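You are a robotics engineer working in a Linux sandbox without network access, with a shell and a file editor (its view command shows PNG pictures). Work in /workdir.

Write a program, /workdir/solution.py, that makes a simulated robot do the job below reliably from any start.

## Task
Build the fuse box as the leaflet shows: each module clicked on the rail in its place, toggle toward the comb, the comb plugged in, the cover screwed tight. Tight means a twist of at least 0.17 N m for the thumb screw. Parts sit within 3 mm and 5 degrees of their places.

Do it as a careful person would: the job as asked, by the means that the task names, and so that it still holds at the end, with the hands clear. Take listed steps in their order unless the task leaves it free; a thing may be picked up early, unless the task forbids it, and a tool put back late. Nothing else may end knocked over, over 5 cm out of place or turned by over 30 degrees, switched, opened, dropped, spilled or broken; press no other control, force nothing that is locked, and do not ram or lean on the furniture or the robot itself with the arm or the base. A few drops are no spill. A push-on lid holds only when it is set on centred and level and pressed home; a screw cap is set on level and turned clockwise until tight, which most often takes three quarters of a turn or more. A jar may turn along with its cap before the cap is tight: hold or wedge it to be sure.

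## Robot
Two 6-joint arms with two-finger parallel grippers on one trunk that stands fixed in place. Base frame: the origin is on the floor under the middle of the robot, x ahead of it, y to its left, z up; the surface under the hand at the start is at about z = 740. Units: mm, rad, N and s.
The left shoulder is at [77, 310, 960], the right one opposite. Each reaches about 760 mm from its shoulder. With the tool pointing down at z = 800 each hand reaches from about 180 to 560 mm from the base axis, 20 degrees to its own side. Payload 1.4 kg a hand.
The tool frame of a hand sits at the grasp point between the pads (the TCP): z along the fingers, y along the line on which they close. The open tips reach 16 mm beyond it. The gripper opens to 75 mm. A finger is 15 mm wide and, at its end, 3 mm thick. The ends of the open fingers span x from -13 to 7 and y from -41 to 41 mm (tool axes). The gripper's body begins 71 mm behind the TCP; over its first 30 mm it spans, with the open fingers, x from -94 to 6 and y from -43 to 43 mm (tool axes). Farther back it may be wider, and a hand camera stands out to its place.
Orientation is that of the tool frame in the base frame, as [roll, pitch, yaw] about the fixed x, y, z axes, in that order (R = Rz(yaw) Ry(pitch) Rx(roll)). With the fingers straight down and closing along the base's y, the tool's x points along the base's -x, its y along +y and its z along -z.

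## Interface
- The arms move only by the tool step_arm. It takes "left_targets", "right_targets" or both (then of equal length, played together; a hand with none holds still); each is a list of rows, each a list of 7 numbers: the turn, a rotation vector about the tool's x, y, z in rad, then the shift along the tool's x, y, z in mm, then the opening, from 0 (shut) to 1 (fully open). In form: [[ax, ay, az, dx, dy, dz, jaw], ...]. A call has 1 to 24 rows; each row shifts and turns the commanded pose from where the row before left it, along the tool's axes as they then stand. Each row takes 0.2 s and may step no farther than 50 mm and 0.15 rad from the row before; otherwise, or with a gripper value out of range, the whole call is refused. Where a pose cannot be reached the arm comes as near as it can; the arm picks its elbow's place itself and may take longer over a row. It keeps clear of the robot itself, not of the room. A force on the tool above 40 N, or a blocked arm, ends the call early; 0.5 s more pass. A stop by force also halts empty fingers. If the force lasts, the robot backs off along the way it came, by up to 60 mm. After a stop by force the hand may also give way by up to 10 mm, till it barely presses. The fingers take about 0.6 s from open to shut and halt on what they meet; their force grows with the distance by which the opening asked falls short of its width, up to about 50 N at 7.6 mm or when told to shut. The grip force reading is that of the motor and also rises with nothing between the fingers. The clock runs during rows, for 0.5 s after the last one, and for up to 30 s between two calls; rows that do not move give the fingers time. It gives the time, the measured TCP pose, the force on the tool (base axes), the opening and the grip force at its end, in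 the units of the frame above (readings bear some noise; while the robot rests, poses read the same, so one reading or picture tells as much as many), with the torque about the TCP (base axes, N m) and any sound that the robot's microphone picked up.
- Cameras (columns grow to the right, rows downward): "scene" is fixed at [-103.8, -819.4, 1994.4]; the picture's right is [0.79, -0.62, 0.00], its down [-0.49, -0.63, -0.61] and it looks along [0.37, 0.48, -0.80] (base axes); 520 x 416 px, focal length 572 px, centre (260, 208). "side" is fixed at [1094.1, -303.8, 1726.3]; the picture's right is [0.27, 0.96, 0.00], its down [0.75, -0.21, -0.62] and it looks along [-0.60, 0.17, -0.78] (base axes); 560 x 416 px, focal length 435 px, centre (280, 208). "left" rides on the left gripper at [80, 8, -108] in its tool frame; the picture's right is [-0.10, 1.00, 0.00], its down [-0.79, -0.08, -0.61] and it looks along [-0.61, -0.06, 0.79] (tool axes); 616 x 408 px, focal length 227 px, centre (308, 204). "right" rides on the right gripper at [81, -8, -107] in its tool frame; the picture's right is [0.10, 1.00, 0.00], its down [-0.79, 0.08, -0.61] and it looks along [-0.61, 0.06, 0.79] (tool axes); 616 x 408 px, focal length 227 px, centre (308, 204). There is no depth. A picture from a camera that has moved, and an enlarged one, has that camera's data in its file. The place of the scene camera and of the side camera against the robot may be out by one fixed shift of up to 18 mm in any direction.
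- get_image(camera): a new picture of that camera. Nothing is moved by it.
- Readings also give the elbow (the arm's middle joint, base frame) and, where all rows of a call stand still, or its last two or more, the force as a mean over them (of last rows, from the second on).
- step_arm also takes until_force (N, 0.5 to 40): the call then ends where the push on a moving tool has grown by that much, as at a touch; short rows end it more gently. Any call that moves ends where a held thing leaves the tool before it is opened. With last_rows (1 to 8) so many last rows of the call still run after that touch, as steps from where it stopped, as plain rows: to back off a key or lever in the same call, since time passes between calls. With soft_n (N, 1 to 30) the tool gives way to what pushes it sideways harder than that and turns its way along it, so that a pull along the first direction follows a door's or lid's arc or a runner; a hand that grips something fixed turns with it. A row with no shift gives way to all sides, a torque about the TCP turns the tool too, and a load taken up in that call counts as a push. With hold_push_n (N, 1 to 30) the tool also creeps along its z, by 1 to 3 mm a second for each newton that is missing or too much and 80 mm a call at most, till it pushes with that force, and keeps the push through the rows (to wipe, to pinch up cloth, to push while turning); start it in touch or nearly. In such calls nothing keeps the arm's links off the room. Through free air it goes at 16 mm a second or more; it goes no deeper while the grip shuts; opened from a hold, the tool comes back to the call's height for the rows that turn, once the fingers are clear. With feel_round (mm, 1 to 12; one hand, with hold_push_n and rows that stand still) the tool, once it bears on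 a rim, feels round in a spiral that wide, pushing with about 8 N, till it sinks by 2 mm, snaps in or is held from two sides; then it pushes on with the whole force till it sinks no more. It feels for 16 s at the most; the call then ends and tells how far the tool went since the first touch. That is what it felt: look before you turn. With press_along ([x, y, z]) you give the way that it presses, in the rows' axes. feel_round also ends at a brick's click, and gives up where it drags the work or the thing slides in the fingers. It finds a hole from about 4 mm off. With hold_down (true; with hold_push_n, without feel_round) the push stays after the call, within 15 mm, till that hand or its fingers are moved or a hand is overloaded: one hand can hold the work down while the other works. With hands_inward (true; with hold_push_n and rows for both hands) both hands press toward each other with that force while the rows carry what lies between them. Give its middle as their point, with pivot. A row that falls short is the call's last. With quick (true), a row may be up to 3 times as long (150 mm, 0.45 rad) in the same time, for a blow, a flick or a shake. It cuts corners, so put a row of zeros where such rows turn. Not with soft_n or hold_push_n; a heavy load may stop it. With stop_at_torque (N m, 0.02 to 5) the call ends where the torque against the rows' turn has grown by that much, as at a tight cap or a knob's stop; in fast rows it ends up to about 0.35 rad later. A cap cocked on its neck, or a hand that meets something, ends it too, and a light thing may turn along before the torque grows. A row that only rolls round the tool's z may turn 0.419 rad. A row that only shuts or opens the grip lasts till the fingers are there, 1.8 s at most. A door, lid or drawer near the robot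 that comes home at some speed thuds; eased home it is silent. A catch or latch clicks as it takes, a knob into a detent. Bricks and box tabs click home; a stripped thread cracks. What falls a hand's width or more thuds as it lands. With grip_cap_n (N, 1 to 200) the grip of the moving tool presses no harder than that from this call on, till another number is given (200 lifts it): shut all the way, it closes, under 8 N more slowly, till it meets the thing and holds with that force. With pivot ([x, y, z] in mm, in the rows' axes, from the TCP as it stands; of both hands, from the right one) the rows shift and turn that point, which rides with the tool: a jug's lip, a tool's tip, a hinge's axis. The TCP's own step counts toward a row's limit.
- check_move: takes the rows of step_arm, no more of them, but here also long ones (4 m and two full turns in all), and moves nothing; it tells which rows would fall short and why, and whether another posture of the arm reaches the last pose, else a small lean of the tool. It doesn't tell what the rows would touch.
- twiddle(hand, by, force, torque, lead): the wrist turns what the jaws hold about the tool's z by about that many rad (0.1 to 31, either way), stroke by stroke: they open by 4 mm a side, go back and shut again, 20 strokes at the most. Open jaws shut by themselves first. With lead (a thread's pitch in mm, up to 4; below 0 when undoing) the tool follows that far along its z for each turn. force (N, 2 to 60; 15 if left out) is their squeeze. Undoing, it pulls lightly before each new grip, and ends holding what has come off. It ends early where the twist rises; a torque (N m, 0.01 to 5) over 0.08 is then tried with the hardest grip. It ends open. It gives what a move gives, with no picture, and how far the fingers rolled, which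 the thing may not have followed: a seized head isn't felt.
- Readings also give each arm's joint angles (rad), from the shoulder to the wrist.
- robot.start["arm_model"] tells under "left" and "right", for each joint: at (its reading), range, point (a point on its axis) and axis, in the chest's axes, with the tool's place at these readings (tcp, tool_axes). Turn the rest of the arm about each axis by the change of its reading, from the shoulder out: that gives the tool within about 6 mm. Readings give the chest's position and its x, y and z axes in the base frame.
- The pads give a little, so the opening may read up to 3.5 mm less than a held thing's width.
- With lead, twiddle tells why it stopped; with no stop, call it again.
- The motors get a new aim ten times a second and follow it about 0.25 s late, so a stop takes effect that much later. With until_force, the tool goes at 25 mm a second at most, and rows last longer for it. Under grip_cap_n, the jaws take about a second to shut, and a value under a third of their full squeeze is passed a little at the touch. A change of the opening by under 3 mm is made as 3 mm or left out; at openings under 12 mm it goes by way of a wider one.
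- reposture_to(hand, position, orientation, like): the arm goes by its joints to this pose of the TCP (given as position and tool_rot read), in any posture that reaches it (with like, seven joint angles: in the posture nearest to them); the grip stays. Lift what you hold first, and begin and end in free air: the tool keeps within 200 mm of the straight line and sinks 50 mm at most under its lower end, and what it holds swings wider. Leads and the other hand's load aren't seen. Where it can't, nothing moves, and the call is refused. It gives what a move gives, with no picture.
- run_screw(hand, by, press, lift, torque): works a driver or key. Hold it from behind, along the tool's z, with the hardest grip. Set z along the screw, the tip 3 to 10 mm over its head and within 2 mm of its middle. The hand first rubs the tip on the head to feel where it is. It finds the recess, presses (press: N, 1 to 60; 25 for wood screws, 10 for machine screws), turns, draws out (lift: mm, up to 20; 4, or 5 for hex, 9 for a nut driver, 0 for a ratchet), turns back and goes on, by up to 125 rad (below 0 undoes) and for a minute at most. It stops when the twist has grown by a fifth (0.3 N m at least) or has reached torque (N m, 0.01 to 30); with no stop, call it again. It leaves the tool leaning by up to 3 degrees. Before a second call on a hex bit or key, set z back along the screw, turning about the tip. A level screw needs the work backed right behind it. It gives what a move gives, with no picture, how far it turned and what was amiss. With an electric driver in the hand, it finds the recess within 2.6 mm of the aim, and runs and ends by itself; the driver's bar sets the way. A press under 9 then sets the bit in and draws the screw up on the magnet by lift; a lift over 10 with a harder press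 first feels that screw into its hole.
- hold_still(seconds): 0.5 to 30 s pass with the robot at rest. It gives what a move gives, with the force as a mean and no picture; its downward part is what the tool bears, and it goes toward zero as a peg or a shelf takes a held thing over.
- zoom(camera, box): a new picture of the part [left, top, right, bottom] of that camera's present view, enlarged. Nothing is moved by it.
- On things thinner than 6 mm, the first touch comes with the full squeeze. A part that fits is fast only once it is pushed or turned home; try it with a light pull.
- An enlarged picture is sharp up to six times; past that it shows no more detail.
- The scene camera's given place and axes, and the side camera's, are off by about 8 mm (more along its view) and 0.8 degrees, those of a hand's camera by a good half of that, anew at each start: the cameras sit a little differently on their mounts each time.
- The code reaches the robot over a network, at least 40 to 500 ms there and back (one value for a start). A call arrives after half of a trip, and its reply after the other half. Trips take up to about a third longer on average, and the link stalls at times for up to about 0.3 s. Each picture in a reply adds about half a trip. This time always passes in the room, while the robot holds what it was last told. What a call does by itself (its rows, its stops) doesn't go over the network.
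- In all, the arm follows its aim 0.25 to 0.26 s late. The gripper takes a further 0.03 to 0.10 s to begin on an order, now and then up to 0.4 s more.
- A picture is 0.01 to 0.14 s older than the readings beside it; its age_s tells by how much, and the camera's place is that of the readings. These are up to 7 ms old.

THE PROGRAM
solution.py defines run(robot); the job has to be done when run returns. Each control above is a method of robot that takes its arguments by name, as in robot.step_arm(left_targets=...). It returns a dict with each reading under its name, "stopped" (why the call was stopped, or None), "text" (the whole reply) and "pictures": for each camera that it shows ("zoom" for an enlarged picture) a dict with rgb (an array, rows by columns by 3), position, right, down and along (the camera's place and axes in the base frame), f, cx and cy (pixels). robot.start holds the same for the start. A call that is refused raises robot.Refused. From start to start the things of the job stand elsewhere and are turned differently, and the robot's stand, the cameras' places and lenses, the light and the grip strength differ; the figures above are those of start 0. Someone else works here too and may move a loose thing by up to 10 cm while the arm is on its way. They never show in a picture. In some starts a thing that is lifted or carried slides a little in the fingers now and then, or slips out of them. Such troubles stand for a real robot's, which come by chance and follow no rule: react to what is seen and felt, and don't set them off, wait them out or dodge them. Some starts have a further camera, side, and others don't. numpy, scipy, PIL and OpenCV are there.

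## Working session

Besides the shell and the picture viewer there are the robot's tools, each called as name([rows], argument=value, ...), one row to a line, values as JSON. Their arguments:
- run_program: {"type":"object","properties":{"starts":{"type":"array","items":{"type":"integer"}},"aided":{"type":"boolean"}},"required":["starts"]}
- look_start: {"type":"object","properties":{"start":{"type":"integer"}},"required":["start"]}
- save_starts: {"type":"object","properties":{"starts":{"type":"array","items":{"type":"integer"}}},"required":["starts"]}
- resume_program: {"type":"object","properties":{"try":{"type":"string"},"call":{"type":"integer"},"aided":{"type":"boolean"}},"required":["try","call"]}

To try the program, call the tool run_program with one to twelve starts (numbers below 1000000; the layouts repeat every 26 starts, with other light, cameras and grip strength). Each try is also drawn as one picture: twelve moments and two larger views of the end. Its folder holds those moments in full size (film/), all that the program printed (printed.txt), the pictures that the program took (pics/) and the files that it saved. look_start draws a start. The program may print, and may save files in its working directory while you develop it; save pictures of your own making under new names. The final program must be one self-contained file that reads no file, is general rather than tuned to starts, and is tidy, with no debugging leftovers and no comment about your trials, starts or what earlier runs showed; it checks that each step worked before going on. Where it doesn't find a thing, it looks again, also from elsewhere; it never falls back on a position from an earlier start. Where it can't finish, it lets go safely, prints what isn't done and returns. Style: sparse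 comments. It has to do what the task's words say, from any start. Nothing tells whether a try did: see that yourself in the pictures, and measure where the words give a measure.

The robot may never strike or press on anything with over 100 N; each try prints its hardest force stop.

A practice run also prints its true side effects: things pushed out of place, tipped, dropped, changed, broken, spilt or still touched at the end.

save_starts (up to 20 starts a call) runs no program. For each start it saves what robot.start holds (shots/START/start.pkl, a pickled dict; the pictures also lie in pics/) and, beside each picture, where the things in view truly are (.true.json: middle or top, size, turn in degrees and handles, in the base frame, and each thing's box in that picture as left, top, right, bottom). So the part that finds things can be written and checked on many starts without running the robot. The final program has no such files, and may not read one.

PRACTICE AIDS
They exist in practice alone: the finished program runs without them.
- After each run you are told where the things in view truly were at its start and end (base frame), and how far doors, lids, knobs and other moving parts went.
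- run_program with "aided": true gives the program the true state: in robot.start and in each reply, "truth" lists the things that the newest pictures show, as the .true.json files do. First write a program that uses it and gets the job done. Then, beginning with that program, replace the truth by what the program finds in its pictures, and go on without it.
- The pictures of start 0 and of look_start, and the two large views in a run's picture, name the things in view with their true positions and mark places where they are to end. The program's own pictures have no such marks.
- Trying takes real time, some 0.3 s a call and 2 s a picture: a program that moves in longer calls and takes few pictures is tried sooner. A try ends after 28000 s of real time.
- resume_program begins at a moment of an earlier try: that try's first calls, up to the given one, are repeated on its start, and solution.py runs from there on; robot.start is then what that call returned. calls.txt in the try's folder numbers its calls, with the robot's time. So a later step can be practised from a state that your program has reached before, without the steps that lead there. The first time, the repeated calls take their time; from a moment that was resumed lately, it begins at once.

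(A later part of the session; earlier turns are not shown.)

```bash
cd /workdir/w/src; cat e_arm.py c_models.py
```

```text
from d_fit import *
from c_models import *

# ---------------------------------------------------------------- arms

def pose_error(goal, T):
    return np.concatenate([goal[:3, 3] - T[:3, 3], rotvec(goal[:3, :3] @ T[:3, :3].T)])


class Trouble(Exception):
    """A step did not work."""


class Arm:
    """One arm. Its joints are soft and stick, so motor aims lead the wanted angles by the learnt friction."""

    SLACK = np.array([4.0, 1.6, 0.3, 0.6, 2.1, 1.2]) / 1000
    SCATTER = np.array([1.0, 2.5, 6.0, 3.0, 2.0, 2.0]) / 1000
    LEAD = np.array([[-6, -31, -20, -18, -14, -14], [6, 26, 17, 16, 15, 14]]) / 1000
    STIFFNESS = np.array([80.0, 80.0, 80.0, 40.0, 10.0, 10.0])
    CHOICES = [np.flatnonzero(c) for c in itertools.product((0, 1), repeat=6)][1:]

    def __init__(self, robot, name):
        self.robot, self.name, self.sign = robot, name, 1 if name == "left" else -1
        start = robot.start
        self.kin = Kinematics(start["arm_model"][name], np.array(start["chest position"]))
        self.offset, self.slack = np.zeros(6), np.zeros(6)
        self.lead = self.LEAD.copy()
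        self.part = self.grasp = self.pinch = self.motors = None
        self.held_width, self.heard = 0.0, ""
        self.read(start)
        self.aim, self.jaw = self.motors.copy(), self.width
        picture = start["pictures"][name]
        self.lens, self.frame = picture["f"], np.array(np.shape(picture["rgb"])[1::-1], float)
        self.mount = self.told_mount = inv(self.kin.forward(self.motors)) @ camera_pose(picture)
        self.gains = np.ones(3)

    def read(self, reply):
        n = self.name
        told = pose(reply[n + "_position"], Rotation.from_euler("xyz", reply[n + "_tool_rot"]).as_matrix())
        self.update(told, self.kin.angles(reply[n + "_joint angles"]))
        self.reply, self.width = reply, float(reply[n + "_grip_width"])
        self.heard += "".join(line for line in reply.get("text", "").splitlines() if line.startswith("heard"))
        self.force = np.array(reply.get(n + "_mean force") or reply[n + "_ft_force"], float)

    def update(self, told, q):
        w = np.repeat([1 / 0.2, 1000], 3)
        J = self.kin.jacobian(q) * w[:, None]
        q = q + np.linalg.solve(J.T @ J + 1e6 * np.eye(6), J.T @ (w * pose_error(told, self.kin.forward(q))))
        if self.motors is not None:
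            self.slack = np.clip(self.slack - (q - self.motors), -self.SLACK, self.SLACK)
        self.motors = q

    def resync(self, aim):
        """Gives the motors a known aim, since the sum of many rows drifts and a stop changes it."""
        T = self.kin.forward(aim)
        try:
            self.read(self.robot.reposture_to(hand=self.name, position=T[:3, 3].tolist(), like=self.kin.readings(aim),
                                              orientation=Rotation.from_matrix(T[:3, :3]).as_euler("xyz").tolist()))
        except self.robot.Refused as why:
            print("resync refused", why)
        self.aim = aim

    def look(self, points=None, border=12.0, most=4.0):
        """A picture from the hand camera, enlarged to just hold the given points."""
        box = None
        if points is not None:
            local = apply(inv(self.T @ self.mount), points)
            local[:, 2] = np.maximum(local[:, 2], 40)
            uv, pad = local[:, :2] / local[:, 2:] * self.lens + self.frame / 2, border * self.lens / local[:, 2:]
            low, high = np.maximum((uv - pad).min(axis=0), 0), np.minimum((uv + pad).max(axis=0), self.frame)
            share = max(((high - low) / self.frame).max(), 1 / most)
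            if share < 0.9:
                corner = np.clip((low + high - share * self.frame) / 2, 0, (1 - share) * self.frame)
                box = [*corner, *(corner + share * self.frame)]
        return self.view(self.picture(box))

    def scan(self):
        """The upper two thirds of the hand camera's view, pieced together from enlarged pictures."""
        w, h = self.frame / 3
        tiles = [[self.picture([x * w, y * h, (x + 1) * w, (y + 1) * h]) for x in range(3)] for y in range(2)]
        return self.view(dict(tiles[0][0], rgb=np.vstack([np.hstack([tile["rgb"] for tile in row]) for row in tiles])))

    def picture(self, box=None):
        if box is None:
            picture = self.robot.get_image(camera=self.name)["pictures"][self.name]
        else:
            picture = self.robot.zoom(camera=self.name, box=[float(v) for v in box])["pictures"]["zoom"]
        told = camera_pose(picture)
        self.told_mount = blend(self.told_mount, inv(self.kin.forward(self.motors)) @ told, 0.3)
        self.update(told @ inv(self.told_mount), self.motors)
        return picture

    def view(self, picture):
        view = View(picture, Guess(self.T @ self.mount), self.gains)
        view.arm, view.joints = self, self.motors + self.slack
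        view.riders = [(shape, inv(self.mount), 1.2) for shape in (fingers(self.width), PALM)]
        return view

    def aim_view(self, view):
        """Brings an earlier view up to the present calibration."""
        view.eye.T = self.kin.forward(view.joints + self.offset) @ self.mount

    @property
    def q(self):
        return self.motors + self.offset + self.slack

    @property
    def T(self):
        return self.kin.forward(self.q)

    def send(self, aims, still=0, **options):
        """Plays motor aims, one row or more for each. Returns why the robot stopped them, if it did."""
        rows, ends, at = [], [], self.aim
        before = self.kin.forward(at)
        for aim in list(aims) + [aims[-1] if len(aims) else at] * still:
            aim = self.kin.clamp(aim)
            mm, rad = gap(before, self.kin.forward(aim))
            parts = max(1, math.ceil(max(mm / 45, rad / 0.135)))
            for k in range(1, parts + 1):
                ends.append(at + (aim - at) * k / parts)
                T = self.kin.forward(ends[-1])
                step = inv(before) @ T
                rows.append([float(v) for v in (*rotvec(step), *step[:3, 3], min(1.0, max(0.0, self.jaw / 75)))])
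                before = T
            at = aim
        for k in range(0, len(rows), 24):
            reply = self.robot.step_arm(**{self.name + "_targets": rows[k:k + 24]}, **options)
            self.aim = ends[min(k + 24, len(rows)) - 1]
            self.read(reply)
            if reply["stopped"]:
                print("STOP", self.name, reply["stopped"])
                self.resync(self.motors)
                return reply["stopped"]
        return None

    def aim_for(self, q, way):
        """Motor aims that bring the joints to q, coming the given ways; a joint with no way rests."""
        lead = np.where(way > 0, self.lead[1], np.where(way < 0, self.lead[0], self.lead.mean(axis=0)))
        return q - self.offset + np.where(way == 0, -self.slack, way * self.SLACK) + lead + self.bearing(q)

    def strain(self, q, force):
        """How far the motor aims must lead for the tool to give a force."""
        return self.kin.jacobian(q)[:3].T @ force / self.STIFFNESS / 800

    def bearing(self, q):
        return self.strain(q, self.part.weight * Z) if self.part else 0.0

    def learn(self, way, before, rate):
        lag, moved = self.aim - self.motors - self.bearing(self.q), (self.motors - before) * way > 0.0015
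        for j in np.flatnonzero(way):
            k = int(way[j] > 0)
            change = lag[j] - self.lead[k, j]
            if moved[j] or change * way[j] > 0:
                change = rate * np.clip(change, -0.015, 0.015) if moved[j] else np.clip(change, -0.005, 0.005)
                self.lead[:, j] += change * np.where(np.arange(2) == k, 1.0, 0.3)
        self.lead = np.clip(self.lead, self.LEAD - 0.014, self.LEAD + 0.014)

    def follow(self, path, free=True, **options):
        """Runs through joint angles, one row each."""
        here, way, aims, before = self.q, np.zeros(6), [], self.motors
        for k, q in enumerate(path):
            ahead = path[min(k + 2, len(path) - 1)] - here
            turned = np.where(np.abs(ahead) > 0.002, np.sign(ahead), way)
            if not aims:
                aims.append(self.aim_for(here, turned))
            way, here = turned, q
            aims.append(self.aim_for(q, way))
        stop = self.send(aims, still=1, **options)
        if free and not stop:
            self.learn(way, before, 0.4)
        return stop

    def trim(self, goal, weights, point):
        """One small step toward a pose, by the joints that do it most surely."""
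        T = self.T
        error = pose_error(goal @ shift(*point), T @ shift(*point)) * weights
        J = self.kin.jacobian(self.q)
        J[:3] += np.cross(J[3:].T, T[:3, :3] @ point).T
        J *= weights[:, None]
        doubt = np.sum(J * J, axis=0) * self.SCATTER ** 2
        best, step = error @ error, np.zeros(6)
        for joints in self.CHOICES:
            A = J[:, joints]
            d = np.linalg.solve(A.T @ A + 400 * np.eye(len(joints)), A.T @ error)
            cost = np.sum((error - A @ d) ** 2) + doubt[joints].sum()
            if cost < best:
                best, step = cost, np.zeros(6)
                step[joints] = d
        if not step.any():
            return False
        way, before = np.sign(step), self.motors
        self.send([self.aim_for(self.q, way), self.aim_for(self.q + step, way)], still=1)
        self.learn(way, before, 0.7)
        return True

    def nearest(self, T, point=(0, 0, 0)):
        return self.kin.forward(self.kin.reach(T, self.offset, point))

    def settle(self, goal, across=0.7, height=1.2, deg=0.8, point=(0, 0, 0), tries=5):
        """Trims the pose until a point on the tool is within the tolerances."""
        weights, point = 1 / np.array([across, across, height] + [deg * DEG] * 3), np.array(point, float)
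        goal = self.nearest(goal, point)
        for _ in range(tries):
            if np.abs(pose_error(goal @ shift(*point), self.T @ shift(*point)) * weights).max() < 1:
                return True
            if gap(goal, self.T)[0] > 16 or not self.trim(goal, weights, point):
                break
        return False

    def arc(self, mm):
        """The motion that raises the tool by the shoulder alone."""
        points, axes, _ = self.kin.chain(self.q)
        return turn(axes[1] * mm / self.kin.jacobian(self.q)[2, 1], points[1])

    def dip(self, mm):
        """Lowers the tool on that arc, which the friction of the other joints cannot spoil."""
        step = -mm / self.kin.jacobian(self.q)[2, 1] * np.eye(6)[1]
        return self.send([self.aim_for(self.q + share * step, np.sign(step)) for share in (0, 0.5, 1)], still=1)

    def line(self, goal, mm=25.0, start=None):
        start = self.T if start is None else start
        far, angle = gap(start, goal)
        n = max(1, math.ceil(max(far / mm, angle / (mm * 0.004))))
        return [self.kin.reach(blend(start, goal, k / n), self.offset) for k in range(1, n + 1)]

    def slide(self, goal, mm=25.0, **options):
        return self.follow(self.line(goal, mm), **options)

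    def push(self, force, base):
        """Leans on something with a force (base axes), on top of the given motor aims."""
        return self.send([base + self.strain(self.q, force)], still=2)

    def relax(self):
        self.send([self.aim_for(self.q, np.zeros(6))], still=1)

    def grip(self, width, **options):
        self.jaw = width
        return self.send([self.aim], **options)

    def find_mount(self):
        """Finds where the camera sits from the outline of the fingers at two openings."""
        mount = self.mount
        hand, shots = Guess(np.eye(4), 5, 0.45, mount[:3, 3]), []
        for width in (75, 25):
            self.grip(width)
            view = View(self.picture(np.array([1, 1, 2, 2]) / 3 * np.tile(self.frame, 2)), Guess(mount))
            shots.append((view, fingers(self.width), hand, [(PALM, shift(3, 0, 16), 0)]))
        fit(shots, 14)
        fit(shots, 3)
        self.mount = inv(hand.T) @ mount
from b_shape import *

# ---------------------------------------------------------------- the things of the job
# Each is modelled as it sits in the finished box: x along the rail, y toward the bars, z up.

BASE, FLOOR, SEAT, RAIL_Y, RAIL_TOP, PITCH = 17.4, 22.0, 23.0, -12.0, 29.5, 18.0
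WALL_TOP, POST_X, POST_TOP, LID = 43.7, 110.0, 89.5, 91.2
SOCKET_X, SOCKET_Y, SOCKET_TOP = 46.0, 58.0, 30.2
SHOULDER, NOSE, PIN_Y, PIN, PIN_HOLE = 50.0, 72.0, -32.0, 9.6, 8.0
COVER_TOP, RIB_TOP, RIBS_Y = 54.5, 72.5, (-59.0, 35.0)
BOARD, SHAFT = 12.0, 14.0
RATINGS = ("orange", "blue", "blue", "yellow", "yellow", "red")


def box_shape():
    s = [block(149.8, 105, (0, BASE), "wood"), block(126.8, 81.8, (BASE, FLOOR), "white", plain=True),
         block(84.7, span(RAIL_Y, 34.6), (FLOOR, RAIL_TOP), "steel")]
    s += frame((-130, 130), (-85, 85), (-126.8, 126.8), (-81.8, 81.8), (BASE, WALL_TOP), "white")
    for e, colour in ((-1, "blue"), (1, "green")):
        inner = span(e * SOCKET_X, 70.6), span(SOCKET_Y, 12.4)
        s += [drum((e * POST_X, 0, FLOOR), (e * POST_X, 0, POST_TOP), 8.2, "white"), spot((e * POST_X, 0, POST_TOP), Z, 2.9, "any"),
              block(span(e * 76.3, 7.6), span(RAIL_Y, 30), (RAIL_TOP, 43.6), "black"),
              block(*inner, (FLOOR - 0.5, FLOOR + 0.1), colour, flat=True, plain=True)]
        s += frame(span(e * SOCKET_X, 77), span(SOCKET_Y, 18.7), *inner, (FLOOR, SOCKET_TOP), "white")
    s += [label(span((k - 1.5) * PITCH, 16.8), span(38.5, 15), FLOOR + 0.4, c) for k, c in enumerate(RATINGS)]
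    s += [label(span(k * PITCH, 0.8), span(RAIL_Y, 33.6), RAIL_TOP, "black") for k in range(-2, 4)]
    return Shape(s)


def module_shape(width, colour):
    w, hole = width / 2, (width - 17.5) / 2
    return Shape([block(w, 41, (7.4, SHOULDER), "white"), block(w, (-41, -17.9), (0, 7.4), "white"),
                  block(w, (17.9, 41), (0, 7.4), "white"), block(w - 0.2, 22.4, (SHOULDER, NOSE), colour),
                  block(w - 3.4, (-14.2, -7.5), (NOSE, 79.2), "black"), label(w - 1.8, (-17, 1), NOSE, "black"),
                  spot((hole, PIN_Y, SHOULDER), Z, 3.1, "black"), spot((hole, -PIN_Y, SHOULDER), Z, 3.0, "steel")])


def bar_shape(colour):
    s = [block(35, 5.95, (0, 28), colour)]
    for x in (np.arange(6) - 2.5) * 11.1:
        s += [spot((x, 0, 28), Z, 3.0, "any")] + [spot((x, e * 5.95, 18.6), e * Y, 2.5, "black") for e in (-1, 1)]
    return Shape(s)


def comb_shape():
    pins = [drum((k * PITCH, 0, 0.2), (k * PITCH, 0, PIN), 1.7, "copper") for k in range(-3, 4)]
    return Shape([block(60.8, (-14.2, 3.8), (PIN, 12), "copper"), block(60.8, (-14.2, -7.6), (12, 24), "black")] + pins)


def cover_shape():
    s = frame((-134, 134), (-89, 89), (-131, 131), (-86, 86), (0, COVER_TOP), "white")
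    s += frame((-131, 131), (-86, 86), (-72.9, 72.9), span(RAIL_Y, 46.6), (COVER_TOP - 2.4, COVER_TOP), "white")
    s += [block(73.5, span(y, 6.2), (COVER_TOP, RIB_TOP), "white") for y in RIBS_Y]
    s += [spot((e * POST_X, 0, COVER_TOP), Z, 3.2, "black") for e in (-1, 1)]
    sign = [(-100, 47.5), (-70, 47.5), (-85, 73.3)]
    s.append(Solid([(x, y, COVER_TOP + z) for x, y in sign for z in (-0.6, 0.04)], "yellow", flat=True))
    return Shape(s)


BOX, COMB, COVER = box_shape(), comb_shape(), cover_shape()
WINDOW = block(73, span(RAIL_Y, 47), (COVER_TOP - 3, COVER_TOP), "any").corners
MODULE = module_shape(35.4, "white")
BREAKERS = {colour: module_shape(17.5, colour) for colour in RATINGS}
BARS = {colour: bar_shape(colour) for colour in ("blue", "green")}
SCREW = Shape([Solid(np.vstack([ring(r) + z * Z for z, r in ((18, 11.9), (19.1, 12.8), (28.9, 12.8), (30, 11.9))]), "black"),
               drum((0, 0, SHAFT), (0, 0, 18), 5.8, "black"), drum((0, 0, 0), (0, 0, SHAFT), 2.0, "steel")])

BREAKER_BOARD = Shape([block(105, 145, (0, BOARD), "wood")] + [block(span(x, 4), span(22, 70), (12, 18), "wood") for x in (-76.5, -34)])
COVER_BOARD = Shape([block(140, 145, (0, BOARD), "wood"), block((-97, -85), (3, 133), (12, 28), "wood")]
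                    + [drum((-100, y, 12), (-100, y, 28), 8, "wood") for y in (-60, -120)]
                    + [block((-107, -103), span(y, 12), (12, 24), "wood") for y in (37, 91)])

FINGER_LEVELS = ((16, 4.5, -3, 0.4, 2.6), (14, 6.5, -5.2, 0, 2.9), (-13.3, 6.9, -30.3, 0.7, 7.5),
                 (-45, 6.6, -60, 2.9, 21), (-63, 7, -93, 3, 23))
FINGERS = {}


def fingers(width, wider=None):
    """Both fingers at an opening, or all the room that they take between two openings, in the tool frame."""
    key = shut, wide = round(width * 2) / 4, round(min(75, width if wider is None else wider) * 2) / 4
    if key not in FINGERS:
        rings = [[(x, y, z) for x in (front, back) for y in (inner + shut, outer + max(shut, wide))]
                 for z, front, back, inner, outer in FINGER_LEVELS]
        FINGERS[key] = Shape([Solid(np.array(a + b) * [1, e, 1], "black") for a, b in zip(rings, rings[1:]) for e in (-1, 1)])
    return FINGERS[key]


PALM = Shape([block((-94, 9), 52, (-84, -58), "black"), drum((-44, 0, -84), (-44, 0, -200), 34, "black")])
HAND = Shape(PALM.solids + [block((0, 104), 30, (-140, -100), "black")])
FOREARM = Shape([drum((0, 0, -20), (0, 0, 275), 48, "white")])
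WRIST = Shape([drum((0, 0, -20), (0, 0, 90), 46, "black")])
BACKDROP = Shape([block((785, 900), 1200, (TABLE, 1300), "any")])
TRUNK = Shape([block((-100, 182), 432, (780, 880), "black"), block((-100, 60), 70, (880, 1600), "black")]
              + [block((0, 135), span(y, 130), (880, 1030), "black") for y in (-300, 300)])
```

```bash
cd /workdir/runs/042_start9; grep -n -i "cover" log.txt | head -50; ls v | grep -i -E "cover|held|sight" | tail -40; cat /workdir/w/show.py; cat /workdir/w/exp/ed.py
```

```text
13:[86] detect cover 0.45 (array([ 588.7, -565.6,  779.1]), array([ 0., -0.,  1.]))
21:[86] detect cover board 0.44
22:[86] track cover 0.69 [-6.2  4.5  7.8] z 748.9
569:[1059] chain cover ['right 6.2 stand', 'left 6.2 fit']
570:[1064] around cover board 0.2 192 0.04 [  3.8 -11.7  -2.5]
571:[1064] track cover 0.4 [-9.   5.4 -2.3] z 749.1
572:[1066] track cover 0.57 [ 0.9 -3.3 -0.4] z 750.0
574:[1073] closed cover 5.8 of 6.2
575:[1076] held cover 0.17 0.58 [-0.5  1.5 -0.5 -1.3 -1.8  0.1]
576:[1076] chain cover ['right 6.2 stand', 'left 6.2 fit']
577:[1082] held cover 0.58 0.76 [ 3.5 -0.4 -0.2  0.2  2.  -0.3]
578:[1088] set down cover 11.1 [ -1.2  -1.8 -11.1  -0.6   0.6  -0.1]
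579:[1094] track cover 0.42 [22.5 47.1 -7.3] z 742.7
580:[1094] chain cover ['left 6.2 fit']
582:[1100] track cover 0.54 [-26.3 -22.2 -12.6] z 737.1
583:[1100] chain cover ['left 6.2 fit']
585:[1103] track cover 0.54 [-0.7 -0.3 -0.1] z 736.6
586:[1105] track cover 0.55 [-0.4 -5.4  0.2] z 736.7
588:[1109] closed cover 5.6 of 6.2
589:[1112] held cover 0.37 0.41 [0. 0. 0. 0. 0. 0.]
590:[1112] chain cover ['left 6.2 fit']
591:[1116] held cover 0.42 0.45 [0. 0. 0. 0. 0. 0.]
592:[1118] held cover 0.42 0.46 [0. 0. 0. 0. 0. 0.]
593:[1118] under cover 0.35 327 57.4 [-0.1  0.3 -0.  -0.1  0.   0.1] [ 2.1  1.1  0.1  0.1 -0.4  0.3]
594:[1124] held cover 0.44 0.48 [0. 0. 0. 0. 0. 0.]
595:[1124] under cover 0.31 299 56.0 [-0.  -0.1  0.  -0.  -0.  -0. ] [ 1.2  0.6  0.1  0.3 -0.3  0. ]
597:[1133] held cover 0.45 0.49 [0. 0. 0. 0. 0. 0.]
598:[1133] under cover 0.29 202 82.8 [-0.1 -0.1  0.1 -0.2 -0.   0. ] [ 0.6  2.8  1.2  0.8 -0.5 -0. ]
599:[1133] TROUBLE Trying again: the box was not seen under the cover.
602:[1148] chain cover ['left 6.2 fit']
603:[1154] held cover 0.39 0.43 [ 2.1  0.1  0.   0.1 -0.3  0. ]
604:[1156] held cover 0.46 0.49 [0. 0. 0. 0. 0. 0.]
605:[1156] under cover 0.37 323 56.0 [-0.  -0.  -0.1  0.1 -0.   0. ] [ 1.9  1.9  0.7  0.2 -0.4  0.2]
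606:[1160] held cover 0.46 0.5 [0. 0. 0. 0. 0. 0.]
607:[1160] under cover 0.32 308 64.6 [ 0.   0.6 -0.   0.  -0.  -0. ] [ 2.   2.3  0.9  0.5 -0.3  0.1]
609:[1169] held cover 0.35 0.56 [ 0.8 -0.5 -0.2  0.3 -1.9  0.1]
610:[1169] under cover 0.3 212 73.2 [-0.  -0.1 -0.2  0.1 -0.   0. ] [ 1.3  3.1 -0.3  0.1  0.2  0. ]
611:[1169] TROUBLE Trying again: the box was not seen under the cover.
614:[1183] chain cover ['left 6.2 fit']
615:[1189] held cover 0.37 0.48 [ 0.1  0.4  0.2 -0.3 -0.1 -0.1]
616:[1191] held cover 0.48 0.52 [0. 0. 0. 0. 0. 0.]
617:[1191] under cover 0.38 353 56.0 [ 0.   0.  -0.1  0.   0.   0. ] [ 2.2  0.9  0.9  0.1 -0.5  0.1]
618:[1197] held cover 0.46 0.5 [-0.8  0.  -0.2 -0.  -0.1 -0. ]
619:[1197] under cover 0.33 320 65.0 [-0.  -0.  -0.2  0.  -0.   0. ] [ 1.6  2.3  1.2  0.4 -0.5  0. ]
621:[1206] held cover 0.44 0.53 [ 1.2  0.1 -0.  -0.1 -0.  -0. ]
622:[1206] under cover 0.3 210 79.2 [-0.1 -0.  -0.1  0.1 -0.  -0. ] [ 0.6  1.7  1.2  0.3  0.1 -0.4]
624:[1212] held cover 0.57 0.6 [0. 0. 0. 0. 0. 0.]
625:[1212] under cover 0.33 204 80.6 [ 0.  -0.2 -0.   0.  -0.   0. ] [ 0.6  1.6  1.3  0.8  0.  -0.5]
627:[1218] held cover 0.54 0.57 [0. 0. 0. 0. 0. 0.]
628:[1218] under cover 0.32 212 73.0 [-0.  0.  0. -0. -0.  0.] [ 0.8  1.9  1.1  0.2  0.2 -0.3]
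1191_sight.pkl
1196_held.pkl
1197_sight.pkl
1205_held.pkl
1206_sight.pkl
1211_held.pkl
1212_sight.pkl
1217_held.pkl
1218_sight.pkl
1223_held.pkl
1224_sight.pkl
1229_held.pkl
1230_sight.pkl
1235_held.pkl
1236_sight.pkl
1241_held.pkl
1242_sight.pkl
1247_held.pkl
1248_sight.pkl
1256_held.pkl
1257_sight.pkl
1263_held.pkl
1264_sight.pkl
1269_held.pkl
1270_sight.pkl
1275_held.pkl
1276_sight.pkl
1281_held.pkl
1282_sight.pkl
1289_held.pkl
1290_sight.pkl
1296_held.pkl
1297_sight.pkl
1302_held.pkl
1303_sight.pkl
1308_held.pkl
1309_sight.pkl
1314_held.pkl
1315_sight.pkl
1351_track_cover.pkl
import sys;sys.path[:0]=['/workdir/w/exp']
from harness import *
from util import tile
def loadv(f):
    v,items,name=undump(f);v.rgb=cv2.imdecode(v.rgb,1);return v,items,name
if __name__=='__main__':
    run=glob.glob(f'/workdir/runs/{sys.argv[1]}*')[0];ims=[]
    for n in sys.argv[2:]:
        L=[loadv(f) for f in sorted(glob.glob(f'{run}/v/{int(n):04d}_*'))]
        im=draw(L[0][0],[(s,L[0][0].eye.T@inv(v.eye.T)@T,o) for v,it,_ in L for s,T,o in it],f'{n} '+','.join(x[2] for x in L))
        ims.append(im if len(sys.argv)<4 else cv2.resize(im,(770,510) if len(sys.argv)<7 else (560,371),interpolation=cv2.INTER_AREA))
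    cv2.imwrite('/workdir/w/o.png',tile(ims,min(len(ims),2 if len(ims)<5 else 3))[...,::-1])
def sub(f,a,b,n=1):
    f='/workdir/w/src/'+f if '/' not in f else f
    s=open(f).read(); assert s.count(a)>=1,(f,a)
    assert n==0 or s.count(a)==1,('many',f,a)
    open(f,'w').write(s.replace(a,b))
def between(f,a,b,new):
    f='/workdir/w/src/'+f if '/' not in f else f
    s=open(f).read(); i=s.index(a); j=s.index(b,i+1) if b else len(s)
    open(f,'w').write(s[:i]+new+s[j:])
```

```bash
cd /workdir/w/src; cat d_fit.py
```

```text
from b_shape import *

# ---------------------------------------------------------------- pictures and model fitting

class Guess:
    """A pose under estimation, with its prior. Without a spread it is held fixed."""

    def __init__(self, T, mm=None, deg=None, about=(0, 0, 0)):
        self.T, self.prior, self.about = T.copy(), T.copy(), np.array(about, float)
        self.weight = None
        if mm is not None:
            spread = np.concatenate([np.broadcast_to(mm, 3), np.broadcast_to(deg, 3) * DEG])
            self.weight = np.diag(1 / spread ** 2)

    def centre(self):
        return apply(self.T, self.about)

    def offset(self):
        return np.concatenate([self.centre() - apply(self.prior, self.about), rotvec(self.T[:3, :3] @ self.prior[:3, :3].T)])

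    def nudge(self, d):
        self.T = shift(*d[:3]) @ turn(d[3:], self.centre()) @ self.T


def camera_pose(picture):
    R = np.column_stack([picture["right"], picture["down"], picture["along"]]).astype(float)
    u, _, vt = np.linalg.svd(R)
    return pose(picture["position"], u @ vt)


def find_blobs(image, paint):
    u, v, top = chroma(image)
    if paint in ("black", "white"):
        small = cv2.resize(image, None, fx=0.25, fy=0.25, interpolation=cv2.INTER_AREA).clip(0, 255).astype(np.uint8)
        around = cv2.resize(cv2.medianBlur(small, 41), image.shape[1::-1]).astype(np.float32) + 10
        if paint == "black":
            masks = [(top < share * around.max(axis=2)) & (v < tint) for share, tint in ((0.6, 0.12), (0.8, 0.02))]
        else:
            masks = [(image[..., 2] > share * around[..., 2]) & (np.hypot(u, v) < 0.13) for share in (1.0, 1.3)]
    else:
        pu, pv = PAINTS[paint][:2]
        size = math.hypot(pu, pv)
        share, off = (u * pu + v * pv) / size ** 2, np.abs(u * pv - v * pu) / size
        masks = [(share > least) & (off < 0.04 + 0.14 * share) & (top > 45) for least in (0.55, 0.75)]
    found = []
    for mask in masks:
        mask = cv2.morphologyEx(mask.astype(np.uint8), cv2.MORPH_CLOSE, np.ones((3, 3)))
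        _, _, stats, middles = cv2.connectedComponentsWithStats(cv2.morphologyEx(mask, cv2.MORPH_OPEN, np.ones((2, 2))))
        found += [(2 * middle, 4.0 * area) for middle, area in zip(middles[1:], stats[1:, 4]) if area > 10]
    return found


class View:
    """A picture with the estimate of the pose that it was taken from."""

    def __init__(self, picture, eye, gains=1.0):
        self.f, self.c = float(picture["f"]), np.array([picture["cx"], picture["cy"]]) - 0.5
        self.rgb = np.asarray(picture["rgb"])
        self.size = np.array(self.rgb.shape[1::-1])
        self.eye, self.riders = eye, []
        self.balance(gains)

    def balance(self, gains):
        self.gains, self._levels, self._blobs = np.float32(gains), [], {}

    def blobs(self, paint):
        """Patches of a paint: the middle and the area of each, in pixels."""
        if paint not in self._blobs:
            self._blobs[paint] = find_blobs(self.level(1).astype(np.float32), paint)
        return self._blobs[paint]

    def level(self, k):
        if not self._levels:
            raw = self.rgb.astype(np.float32)
            glare = np.clip((raw.min(axis=2, keepdims=True) - 215) / 30, 0, 1)
            raw *= self.gains + glare * (1 - self.gains)
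            self._levels.append(cv2.convertScaleAbs(cv2.GaussianBlur(raw, (0, 0), 0.6)))
        while len(self._levels) <= k:
            self._levels.append(cv2.pyrDown(self._levels[-1]))
        return self._levels[k]

    def sample(self, uv, k=0):
        flat = (uv / 2 ** k).reshape(len(uv), -1, 2).astype(np.float32)
        out = cv2.remap(self.level(k), flat, None, cv2.INTER_LINEAR, borderMode=cv2.BORDER_REPLICATE)
        return out.reshape(*uv.shape[:-1], 3).astype(np.float32)

    def pixels(self, local):
        return local[..., :2] / np.maximum(local[..., 2:], 1e-3) * self.f + self.c

    def project(self, points):
        return self.pixels(apply(inv(self.eye.T), points))

    def rays(self, uv):
        uv = np.asarray(uv, float)
        return np.concatenate([(uv - self.c) / self.f, np.ones((*uv.shape[:-1], 1))], axis=-1)

    def on_level(self, uv, height):
        d = self.rays(uv) @ self.eye.T[:3, :3].T
        return self.eye.T[:3, 3] + d * (height - self.eye.T[2, 3]) / np.minimum(d[..., 2:], -1e-3)

    def scale(self, point):
        """Pixels per mm at a point."""
        return self.f / max(apply(inv(self.eye.T), point)[2], 40.0)

    def inside(self, uv, border=3):
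        return np.all((uv > border) & (uv < self.size - 1 - border), axis=-1)

    def hidden(self, local, others):
        """Which points (camera frame) lie behind other shapes."""
        out = np.zeros(len(local), bool)
        if not len(local):
            return out
        C = inv(self.eye.T)
        directions = local / np.linalg.norm(local, axis=1, keepdims=True)
        for shape, T, swell in self.riders + [(s, C @ T, w) for s, T, w in others]:
            middle = apply(T, shape.middle)
            reach, radius = np.linalg.norm(middle), shape.radius + 2 * swell
            near = ~out
            if reach > radius:
                near &= directions @ middle > math.sqrt(reach ** 2 - radius ** 2)
            if near.any():
                back = inv(T)
                out[near] = shape.bulk.cast(back[:3, 3], local[near] @ back[:3, :3].T, swell) > 1
        return out


class Outline:
    """The points of a shape's edges that a view should show, with the paints on both sides."""

    def __init__(self, view, shape, T, others=(), k=0, most=260):
        M = inv(view.eye.T) @ T
        back = inv(M)
        eye = back[:3, 3]
        a, b, n1, n2 = np.moveaxis(shape.edges, 1, 0)
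        front1, front2 = np.sum((eye - a) * n1, axis=1) > 0, np.sum((eye - a) * n2, axis=1) > 0
        smooth = np.sum(n1 * n2, axis=1) > 0.7
        index = np.flatnonzero(np.where(smooth, front1 ^ front2, front1 | front2))
        a, b = a[index], b[index]
        depth = np.maximum(apply(M, (a + b) / 2)[:, 2], 90)
        length = np.linalg.norm((b - a) @ M[:2, :3].T, axis=1) * view.f / depth
        ends = np.cumsum(length)
        at = np.arange(0.5, ends[-1], max(3.0 * 2 ** k, ends[-1] / (30 * most)))
        which = np.searchsorted(ends, at)
        share = 1 - (ends[which] - at) / length[which]
        points = a[which] + share[:, None] * (b - a)[which]
        local = apply(M, points)
        framed = np.flatnonzero((local[:, 2] > 30) & view.inside(view.pixels(local)))
        self.count = 0
        if not len(framed):
            return
        for budget in (int(2.2 * most), 8 * most):
            keep = framed[np.linspace(0, len(framed) - 1, min(len(framed), budget)).astype(int)]
            keep = keep[shape.cast(eye, points[keep] - eye) < 1 + 0.35 / local[keep, 2]]
            facing = len(keep)
            keep = keep[~view.hidden(local[keep], others)]
            if len(keep) > most / 2 or budget >= len(framed):
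                break
        if not len(keep):
            return
        uv = view.pixels(local[keep])
        along = view.pixels(local[keep] + 1e-3 * (b - a)[which[keep]] @ M[:3, :3].T) - uv
        normal = along[:, ::-1] * [1, -1] / (np.linalg.norm(along, axis=1, keepdims=True) + 1e-12)
        side = 2.0 * 2 ** k * normal
        _, paint, faces = shape.cast(eye, view.rays(np.vstack([uv - side, uv + side])) @ back[:3, :3].T, faces=True)
        paint, faces = paint.reshape(2, -1), faces.reshape(2, -1, 3)
        same = paint[0] == paint[1]
        good = ~same | ((np.sum(faces[0] * faces[1], axis=1) < 0.75) & (paint[0] >= 0))
        self.shown = len(keep) / facing
        keep = keep[good]
        self.count = len(keep)
        self.points, self.uv, self.normal, self.paint = points[keep], uv[good], normal[good], paint[:, good]
        self.edge, self.share = index[which[keep]], share[keep]
        lit = (faces[1] - faces[0])[good] @ T[2, :3]
        self.lighter = np.where(same[good] & (np.abs(lit) > 0.6), np.sign(lit), 0)
        black = (self.paint == PAINT["black"]).astype(int)
        self.lighter = np.where(same[good], self.lighter, black[0] - black[1])

    def measure(self, view, k, reach):
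        """Edges found along each normal: their offsets in pixels and how well each fits."""
        step = 2 ** k
        s = np.arange(-reach - 2, reach + 3) * step
        line = self.uv[:, None] + s[None, :, None] * self.normal[:, None]
        along = 1.3 * step * (self.normal[:, ::-1] * [1, -1])[:, None]
        before, on, after = view.sample(line - along, k), view.sample(line, k), view.sample(line + along, k)
        colour = (before + on + after) / 3
        rise = colour[:, 2:] - colour[:, :-2]
        noise = 5 + 0.045 * colour[:, 1:-1].mean(axis=2)
        across = np.sqrt(np.mean(rise ** 2, axis=2) + 2 * np.var(rise, axis=2))
        lengthwise = np.sqrt(np.mean((after - before)[:, 2:-2] ** 2, axis=2))
        left, mid, right = across[:, :-2], across[:, 1:-1], across[:, 2:]
        self.offsets = s[2:-2] + step * np.clip(0.5 * (left - right) / np.minimum(left - 2 * mid + right, -1e-3), -0.5, 0.5)
        fit = ((mid >= left) & (mid > right)) * mid ** 2 / (mid ** 2 + noise[:, 1:-1] ** 2 + 2 * lengthwise ** 2)
        fit *= np.where(rise[:, 1:-1].sum(axis=2) * self.lighter[:, None] < 0, 0.35, 1.0)
        sides = colour[:, :-4], colour[:, 4:]
        for own, other in ((0, 1), (1, 0)):
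            paint = np.where(self.paint[own] < 0, ANY, self.paint[own])[:, None]
            fit *= 0.2 + 0.8 * likeness(sides[own], paint)
            tinted = (self.paint[other] != self.paint[own])[:, None] & (PAINT_TABLE[paint, 2] > 0)
            fit *= np.where(tinted, 1 - 0.5 * likeness(sides[other], paint), 1.0)
        self.fits = fit * view.inside(line[:, 2:-2], 1)

    def score(self, width=1.2):
        return float(np.max(self.fits * np.exp(-0.5 * (self.offsets / width) ** 2), axis=1).mean())


def edge_slopes(view, outline, world):
    """Change of each edge offset (pixels) with a shift of its point in the base frame."""
    local = apply(inv(view.eye.T), world)
    n = outline.normal
    slope = np.column_stack([n, -np.sum(n * local[:, :2], axis=1) / local[:, 2]]) * view.f / local[:, 2:]
    return slope @ view.eye.T[:3, :3].T


def fit(sights, mm, least=0.0):
    """Adjusts the poses of shapes and cameras so that model edges meet picture edges.

    sights: (view, shape, guess, shapes in the way); mm: how far off the edges may be at first."""
    free = list({id(g): g for view, _, guess, _ in sights for g in (guess, view.eye) if g.weight is not None}.values())
    column = {id(g): slice(6 * i, 6 * i + 6) for i, g in enumerate(free)}
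    scales = [view.scale(apply(guess.T, shape.middle)) for view, shape, guess, _ in sights]
    information = np.zeros((6 * len(free),) * 2)
    while True:
        last = mm * max(scales) < 3.5 or mm <= least
        terms = []
        for (view, shape, guess, others), scale in zip(sights, scales):
            pixels = max(mm * scale, 2.0)
            k = int(np.clip(math.ceil(math.log2(pixels / 9)), 0, 2))
            outline = Outline(view, shape, guess.T, others, k, 260 + 4 * len(shape.solids))
            if outline.count < 4:
                continue
            outline.measure(view, k, min(14, math.ceil(pixels / 2 ** k) + 1))
            world = apply(guess.T, outline.points)
            slope = edge_slopes(view, outline, world)
            J = np.zeros((outline.count, 6 * len(free)))
            for g, sign in ((guess, 1), (view.eye, -1)):
                if g.weight is not None:
                    J[:, column[id(g)]] = sign * np.hstack([slope, np.cross(world - g.centre(), slope)])
            terms.append((outline, J, pixels, 2 ** k))
        prior, pull = np.zeros_like(information), np.zeros(6 * len(free))
        for g in free:
            prior[column[id(g)], column[id(g)]] = g.weight
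            pull[column[id(g)]] = -g.weight @ g.offset()
        d = np.zeros(6 * len(free))
        for share in (0.6, 0.6, 0.45, 0.45, 0.33, 0.33, 0.25, 0.25):
            information, target = prior.copy(), pull.copy()
            for outline, J, pixels, step in terms:
                width = max(share * pixels, 0.6 * step)
                w = outline.fits * np.exp(-0.5 * ((outline.offsets - (J @ d)[:, None]) / width) ** 2)
                total = w.sum(axis=1) + 1e-9
                weight = total / (total + 0.2) / (2 * width + 0.3) ** 2
                information += J.T @ (J * weight[:, None])
                target += J.T @ (weight * (w * outline.offsets).sum(axis=1) / total)
            d = np.linalg.solve(information, target)
        for g in free:
            g.nudge(d[column[id(g)]])
        if last:
            break
        mm *= 0.45
    if free:
        covariance = np.linalg.inv(information)
        for g in free:
            g.covariance = covariance[column[id(g)], column[id(g)]]


def agreement(view, shape, T, others=()):
    """How well a view shows a shape at a pose (0 to 1), and on how many edge points that rests."""
    outline = Outline(view, shape, T, others)
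    if outline.count < 6:
        return 0.0, 0
    outline.measure(view, 0, 3)
    return outline.score(max(1.1, 0.35 * view.scale(apply(T, shape.middle)))), outline.count


class Finder:
    """Slides shapes over a picture, to find poses that are too far off for fitting."""

    BINS = 8

    def __init__(self, view, shape, middle, mm):
        scale = view.scale(middle)
        self.view, self.shape, self.mm = view, shape, mm
        self.k = k = int(np.clip(round(math.log2(scale * np.clip(max(shape.radius / 24, mm / 25), 0.9, 4.5))), 0, 3))
        image, pad = view.level(k), (1.5 * shape.radius + mm) * scale / 2 ** k + 8
        centre, size = view.project(middle) / 2 ** k, np.array(image.shape[1::-1])
        self.corner = np.clip(centre - pad, 0, size - 8).astype(int)
        (left, top), (right, bottom) = self.corner, np.clip(centre + pad, self.corner + 8, size).astype(int)
        self.image = image[top:bottom, left:right].astype(np.float32)
        gx, gy = cv2.Sobel(self.image, -1, 1, 0, scale=0.25), cv2.Sobel(self.image, -1, 0, 1, scale=0.25)
        xx, yy, xy = (gx * gx).mean(axis=2), (gy * gy).mean(axis=2), (gx * gy).mean(axis=2)
        power = xx + yy + (8 + 0.06 * self.image.mean(axis=2)) ** 2
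        self.edges = []
        for a in np.arange(self.BINS) * math.pi / self.BINS:
            c, s = math.cos(a), math.sin(a)
            response = ((c * c * xx + s * s * yy + 2 * c * s * xy) / power) ** 3
            self.edges.append(cv2.GaussianBlur(response.astype(np.float32), (0, 0), 0.9))
        self.paints = {}

    def paint_map(self, paint):
        if paint not in self.paints:
            self.paints[paint] = likeness(self.image, np.array(paint)).astype(np.float32)
        return self.paints[paint]

    @staticmethod
    def gather(image, uv, reach, blank):
        """Sum of an image over points, for every shift within reach."""
        low, high = uv.min(axis=0) - reach, uv.max(axis=0) + reach + 1
        M = np.float32([[1, 0, -low[0]], [0, 1, -low[1]]])
        part = cv2.warpAffine(image, M, tuple(int(v) for v in high - low), flags=cv2.INTER_NEAREST, borderValue=blank)
        windows = np.lib.stride_tricks.sliding_window_view(part, (2 * reach + 1,) * 2)
        at = uv - low - reach
        return windows[at[:, 1], at[:, 0]].sum(axis=0)

    def slide(self, T, others=()):
        """The best score for shifts of a pose on its level, and the pose that gives it."""
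        view, shape, step = self.view, self.shape, 2 ** self.k
        outline = Outline(view, shape, T, others, self.k, most=130)
        if outline.count < 8:
            return 0.0, T
        middle = apply(T, shape.middle)
        reach = int(min(60, self.mm * view.scale(middle) / step + 1))
        uv = outline.uv / step - self.corner
        bins = np.round(np.arctan2(outline.normal[:, 1], outline.normal[:, 0]) / math.pi * self.BINS).astype(int) % self.BINS
        cells = np.round(uv).astype(int)
        edges = sum(self.gather(self.edges[b], cells[bins == b], reach, 0.15) for b in np.unique(bins)) / outline.count
        paints = outline.paint.ravel()
        sides = np.round(np.vstack([uv - 2 * outline.normal, uv + 2 * outline.normal])).astype(int)
        opposite = outline.paint[::-1].ravel()
        colour, total = 0.0, 1e-9
        for paint in np.unique(paints[(paints >= 0) & (paints != ANY)]):
            own, beside = paints == paint, (opposite == paint) & (paints < 0)
            weight = math.sqrt(own.sum())
            agree = self.gather(self.paint_map(paint), sides[own], reach, 0.3) / own.sum()
            if beside.any():
                agree = agree - 0.5 * self.gather(self.paint_map(paint), sides[beside], reach, 0.3) / own.sum()
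            colour, total = colour + weight * agree, total + weight
        score = edges * (0.25 + np.maximum(colour / total, 0))
        row, col = np.unravel_index(score.argmax(), score.shape)
        moved = view.on_level(view.project(middle) + (np.array([col, row]) - reach) * step, middle[2])
        return float(score[row, col]), shift(*moved - middle) @ T
```

```bash
cd /workdir/w; python show.py 042_start9 1094 1100 1105 1111 1117 1118 2>&1 | tail -3; ls /workdir/runs/042_start9/v | sed -n '/^10[6-9]/p;/^11[01]/p' | tr '\n' ' '
```

```text
    im=draw(L[0][0],[(s,L[0][0].eye.T@inv(v.eye.T)@T,o) for v,it,_ in L for s,T,o in it],f'{n} '+','.join(x[2] for x in L))
            ~^^^
IndexError: list index out of range
1064_around_cover_board.pkl 1064_track_cover.pkl 1066_track_cover.pkl 1076_held.pkl 1082_held.pkl 1094_track_cover.pkl 1100_around_breaker_board.pkl 1100_track_cover.pkl 1103_around_breaker_board.pkl 1103_track_cover.pkl 1105_track_cover.pkl 1112_held.pkl 1116_held.pkl 1117_held.pkl 1118_sight.pkl 
```

```bash
cd /workdir/w; python show.py 042_start9 1094 1100 1103 1105 1112 1118 2>&1 | tail -3
```

```text
(no output)
```

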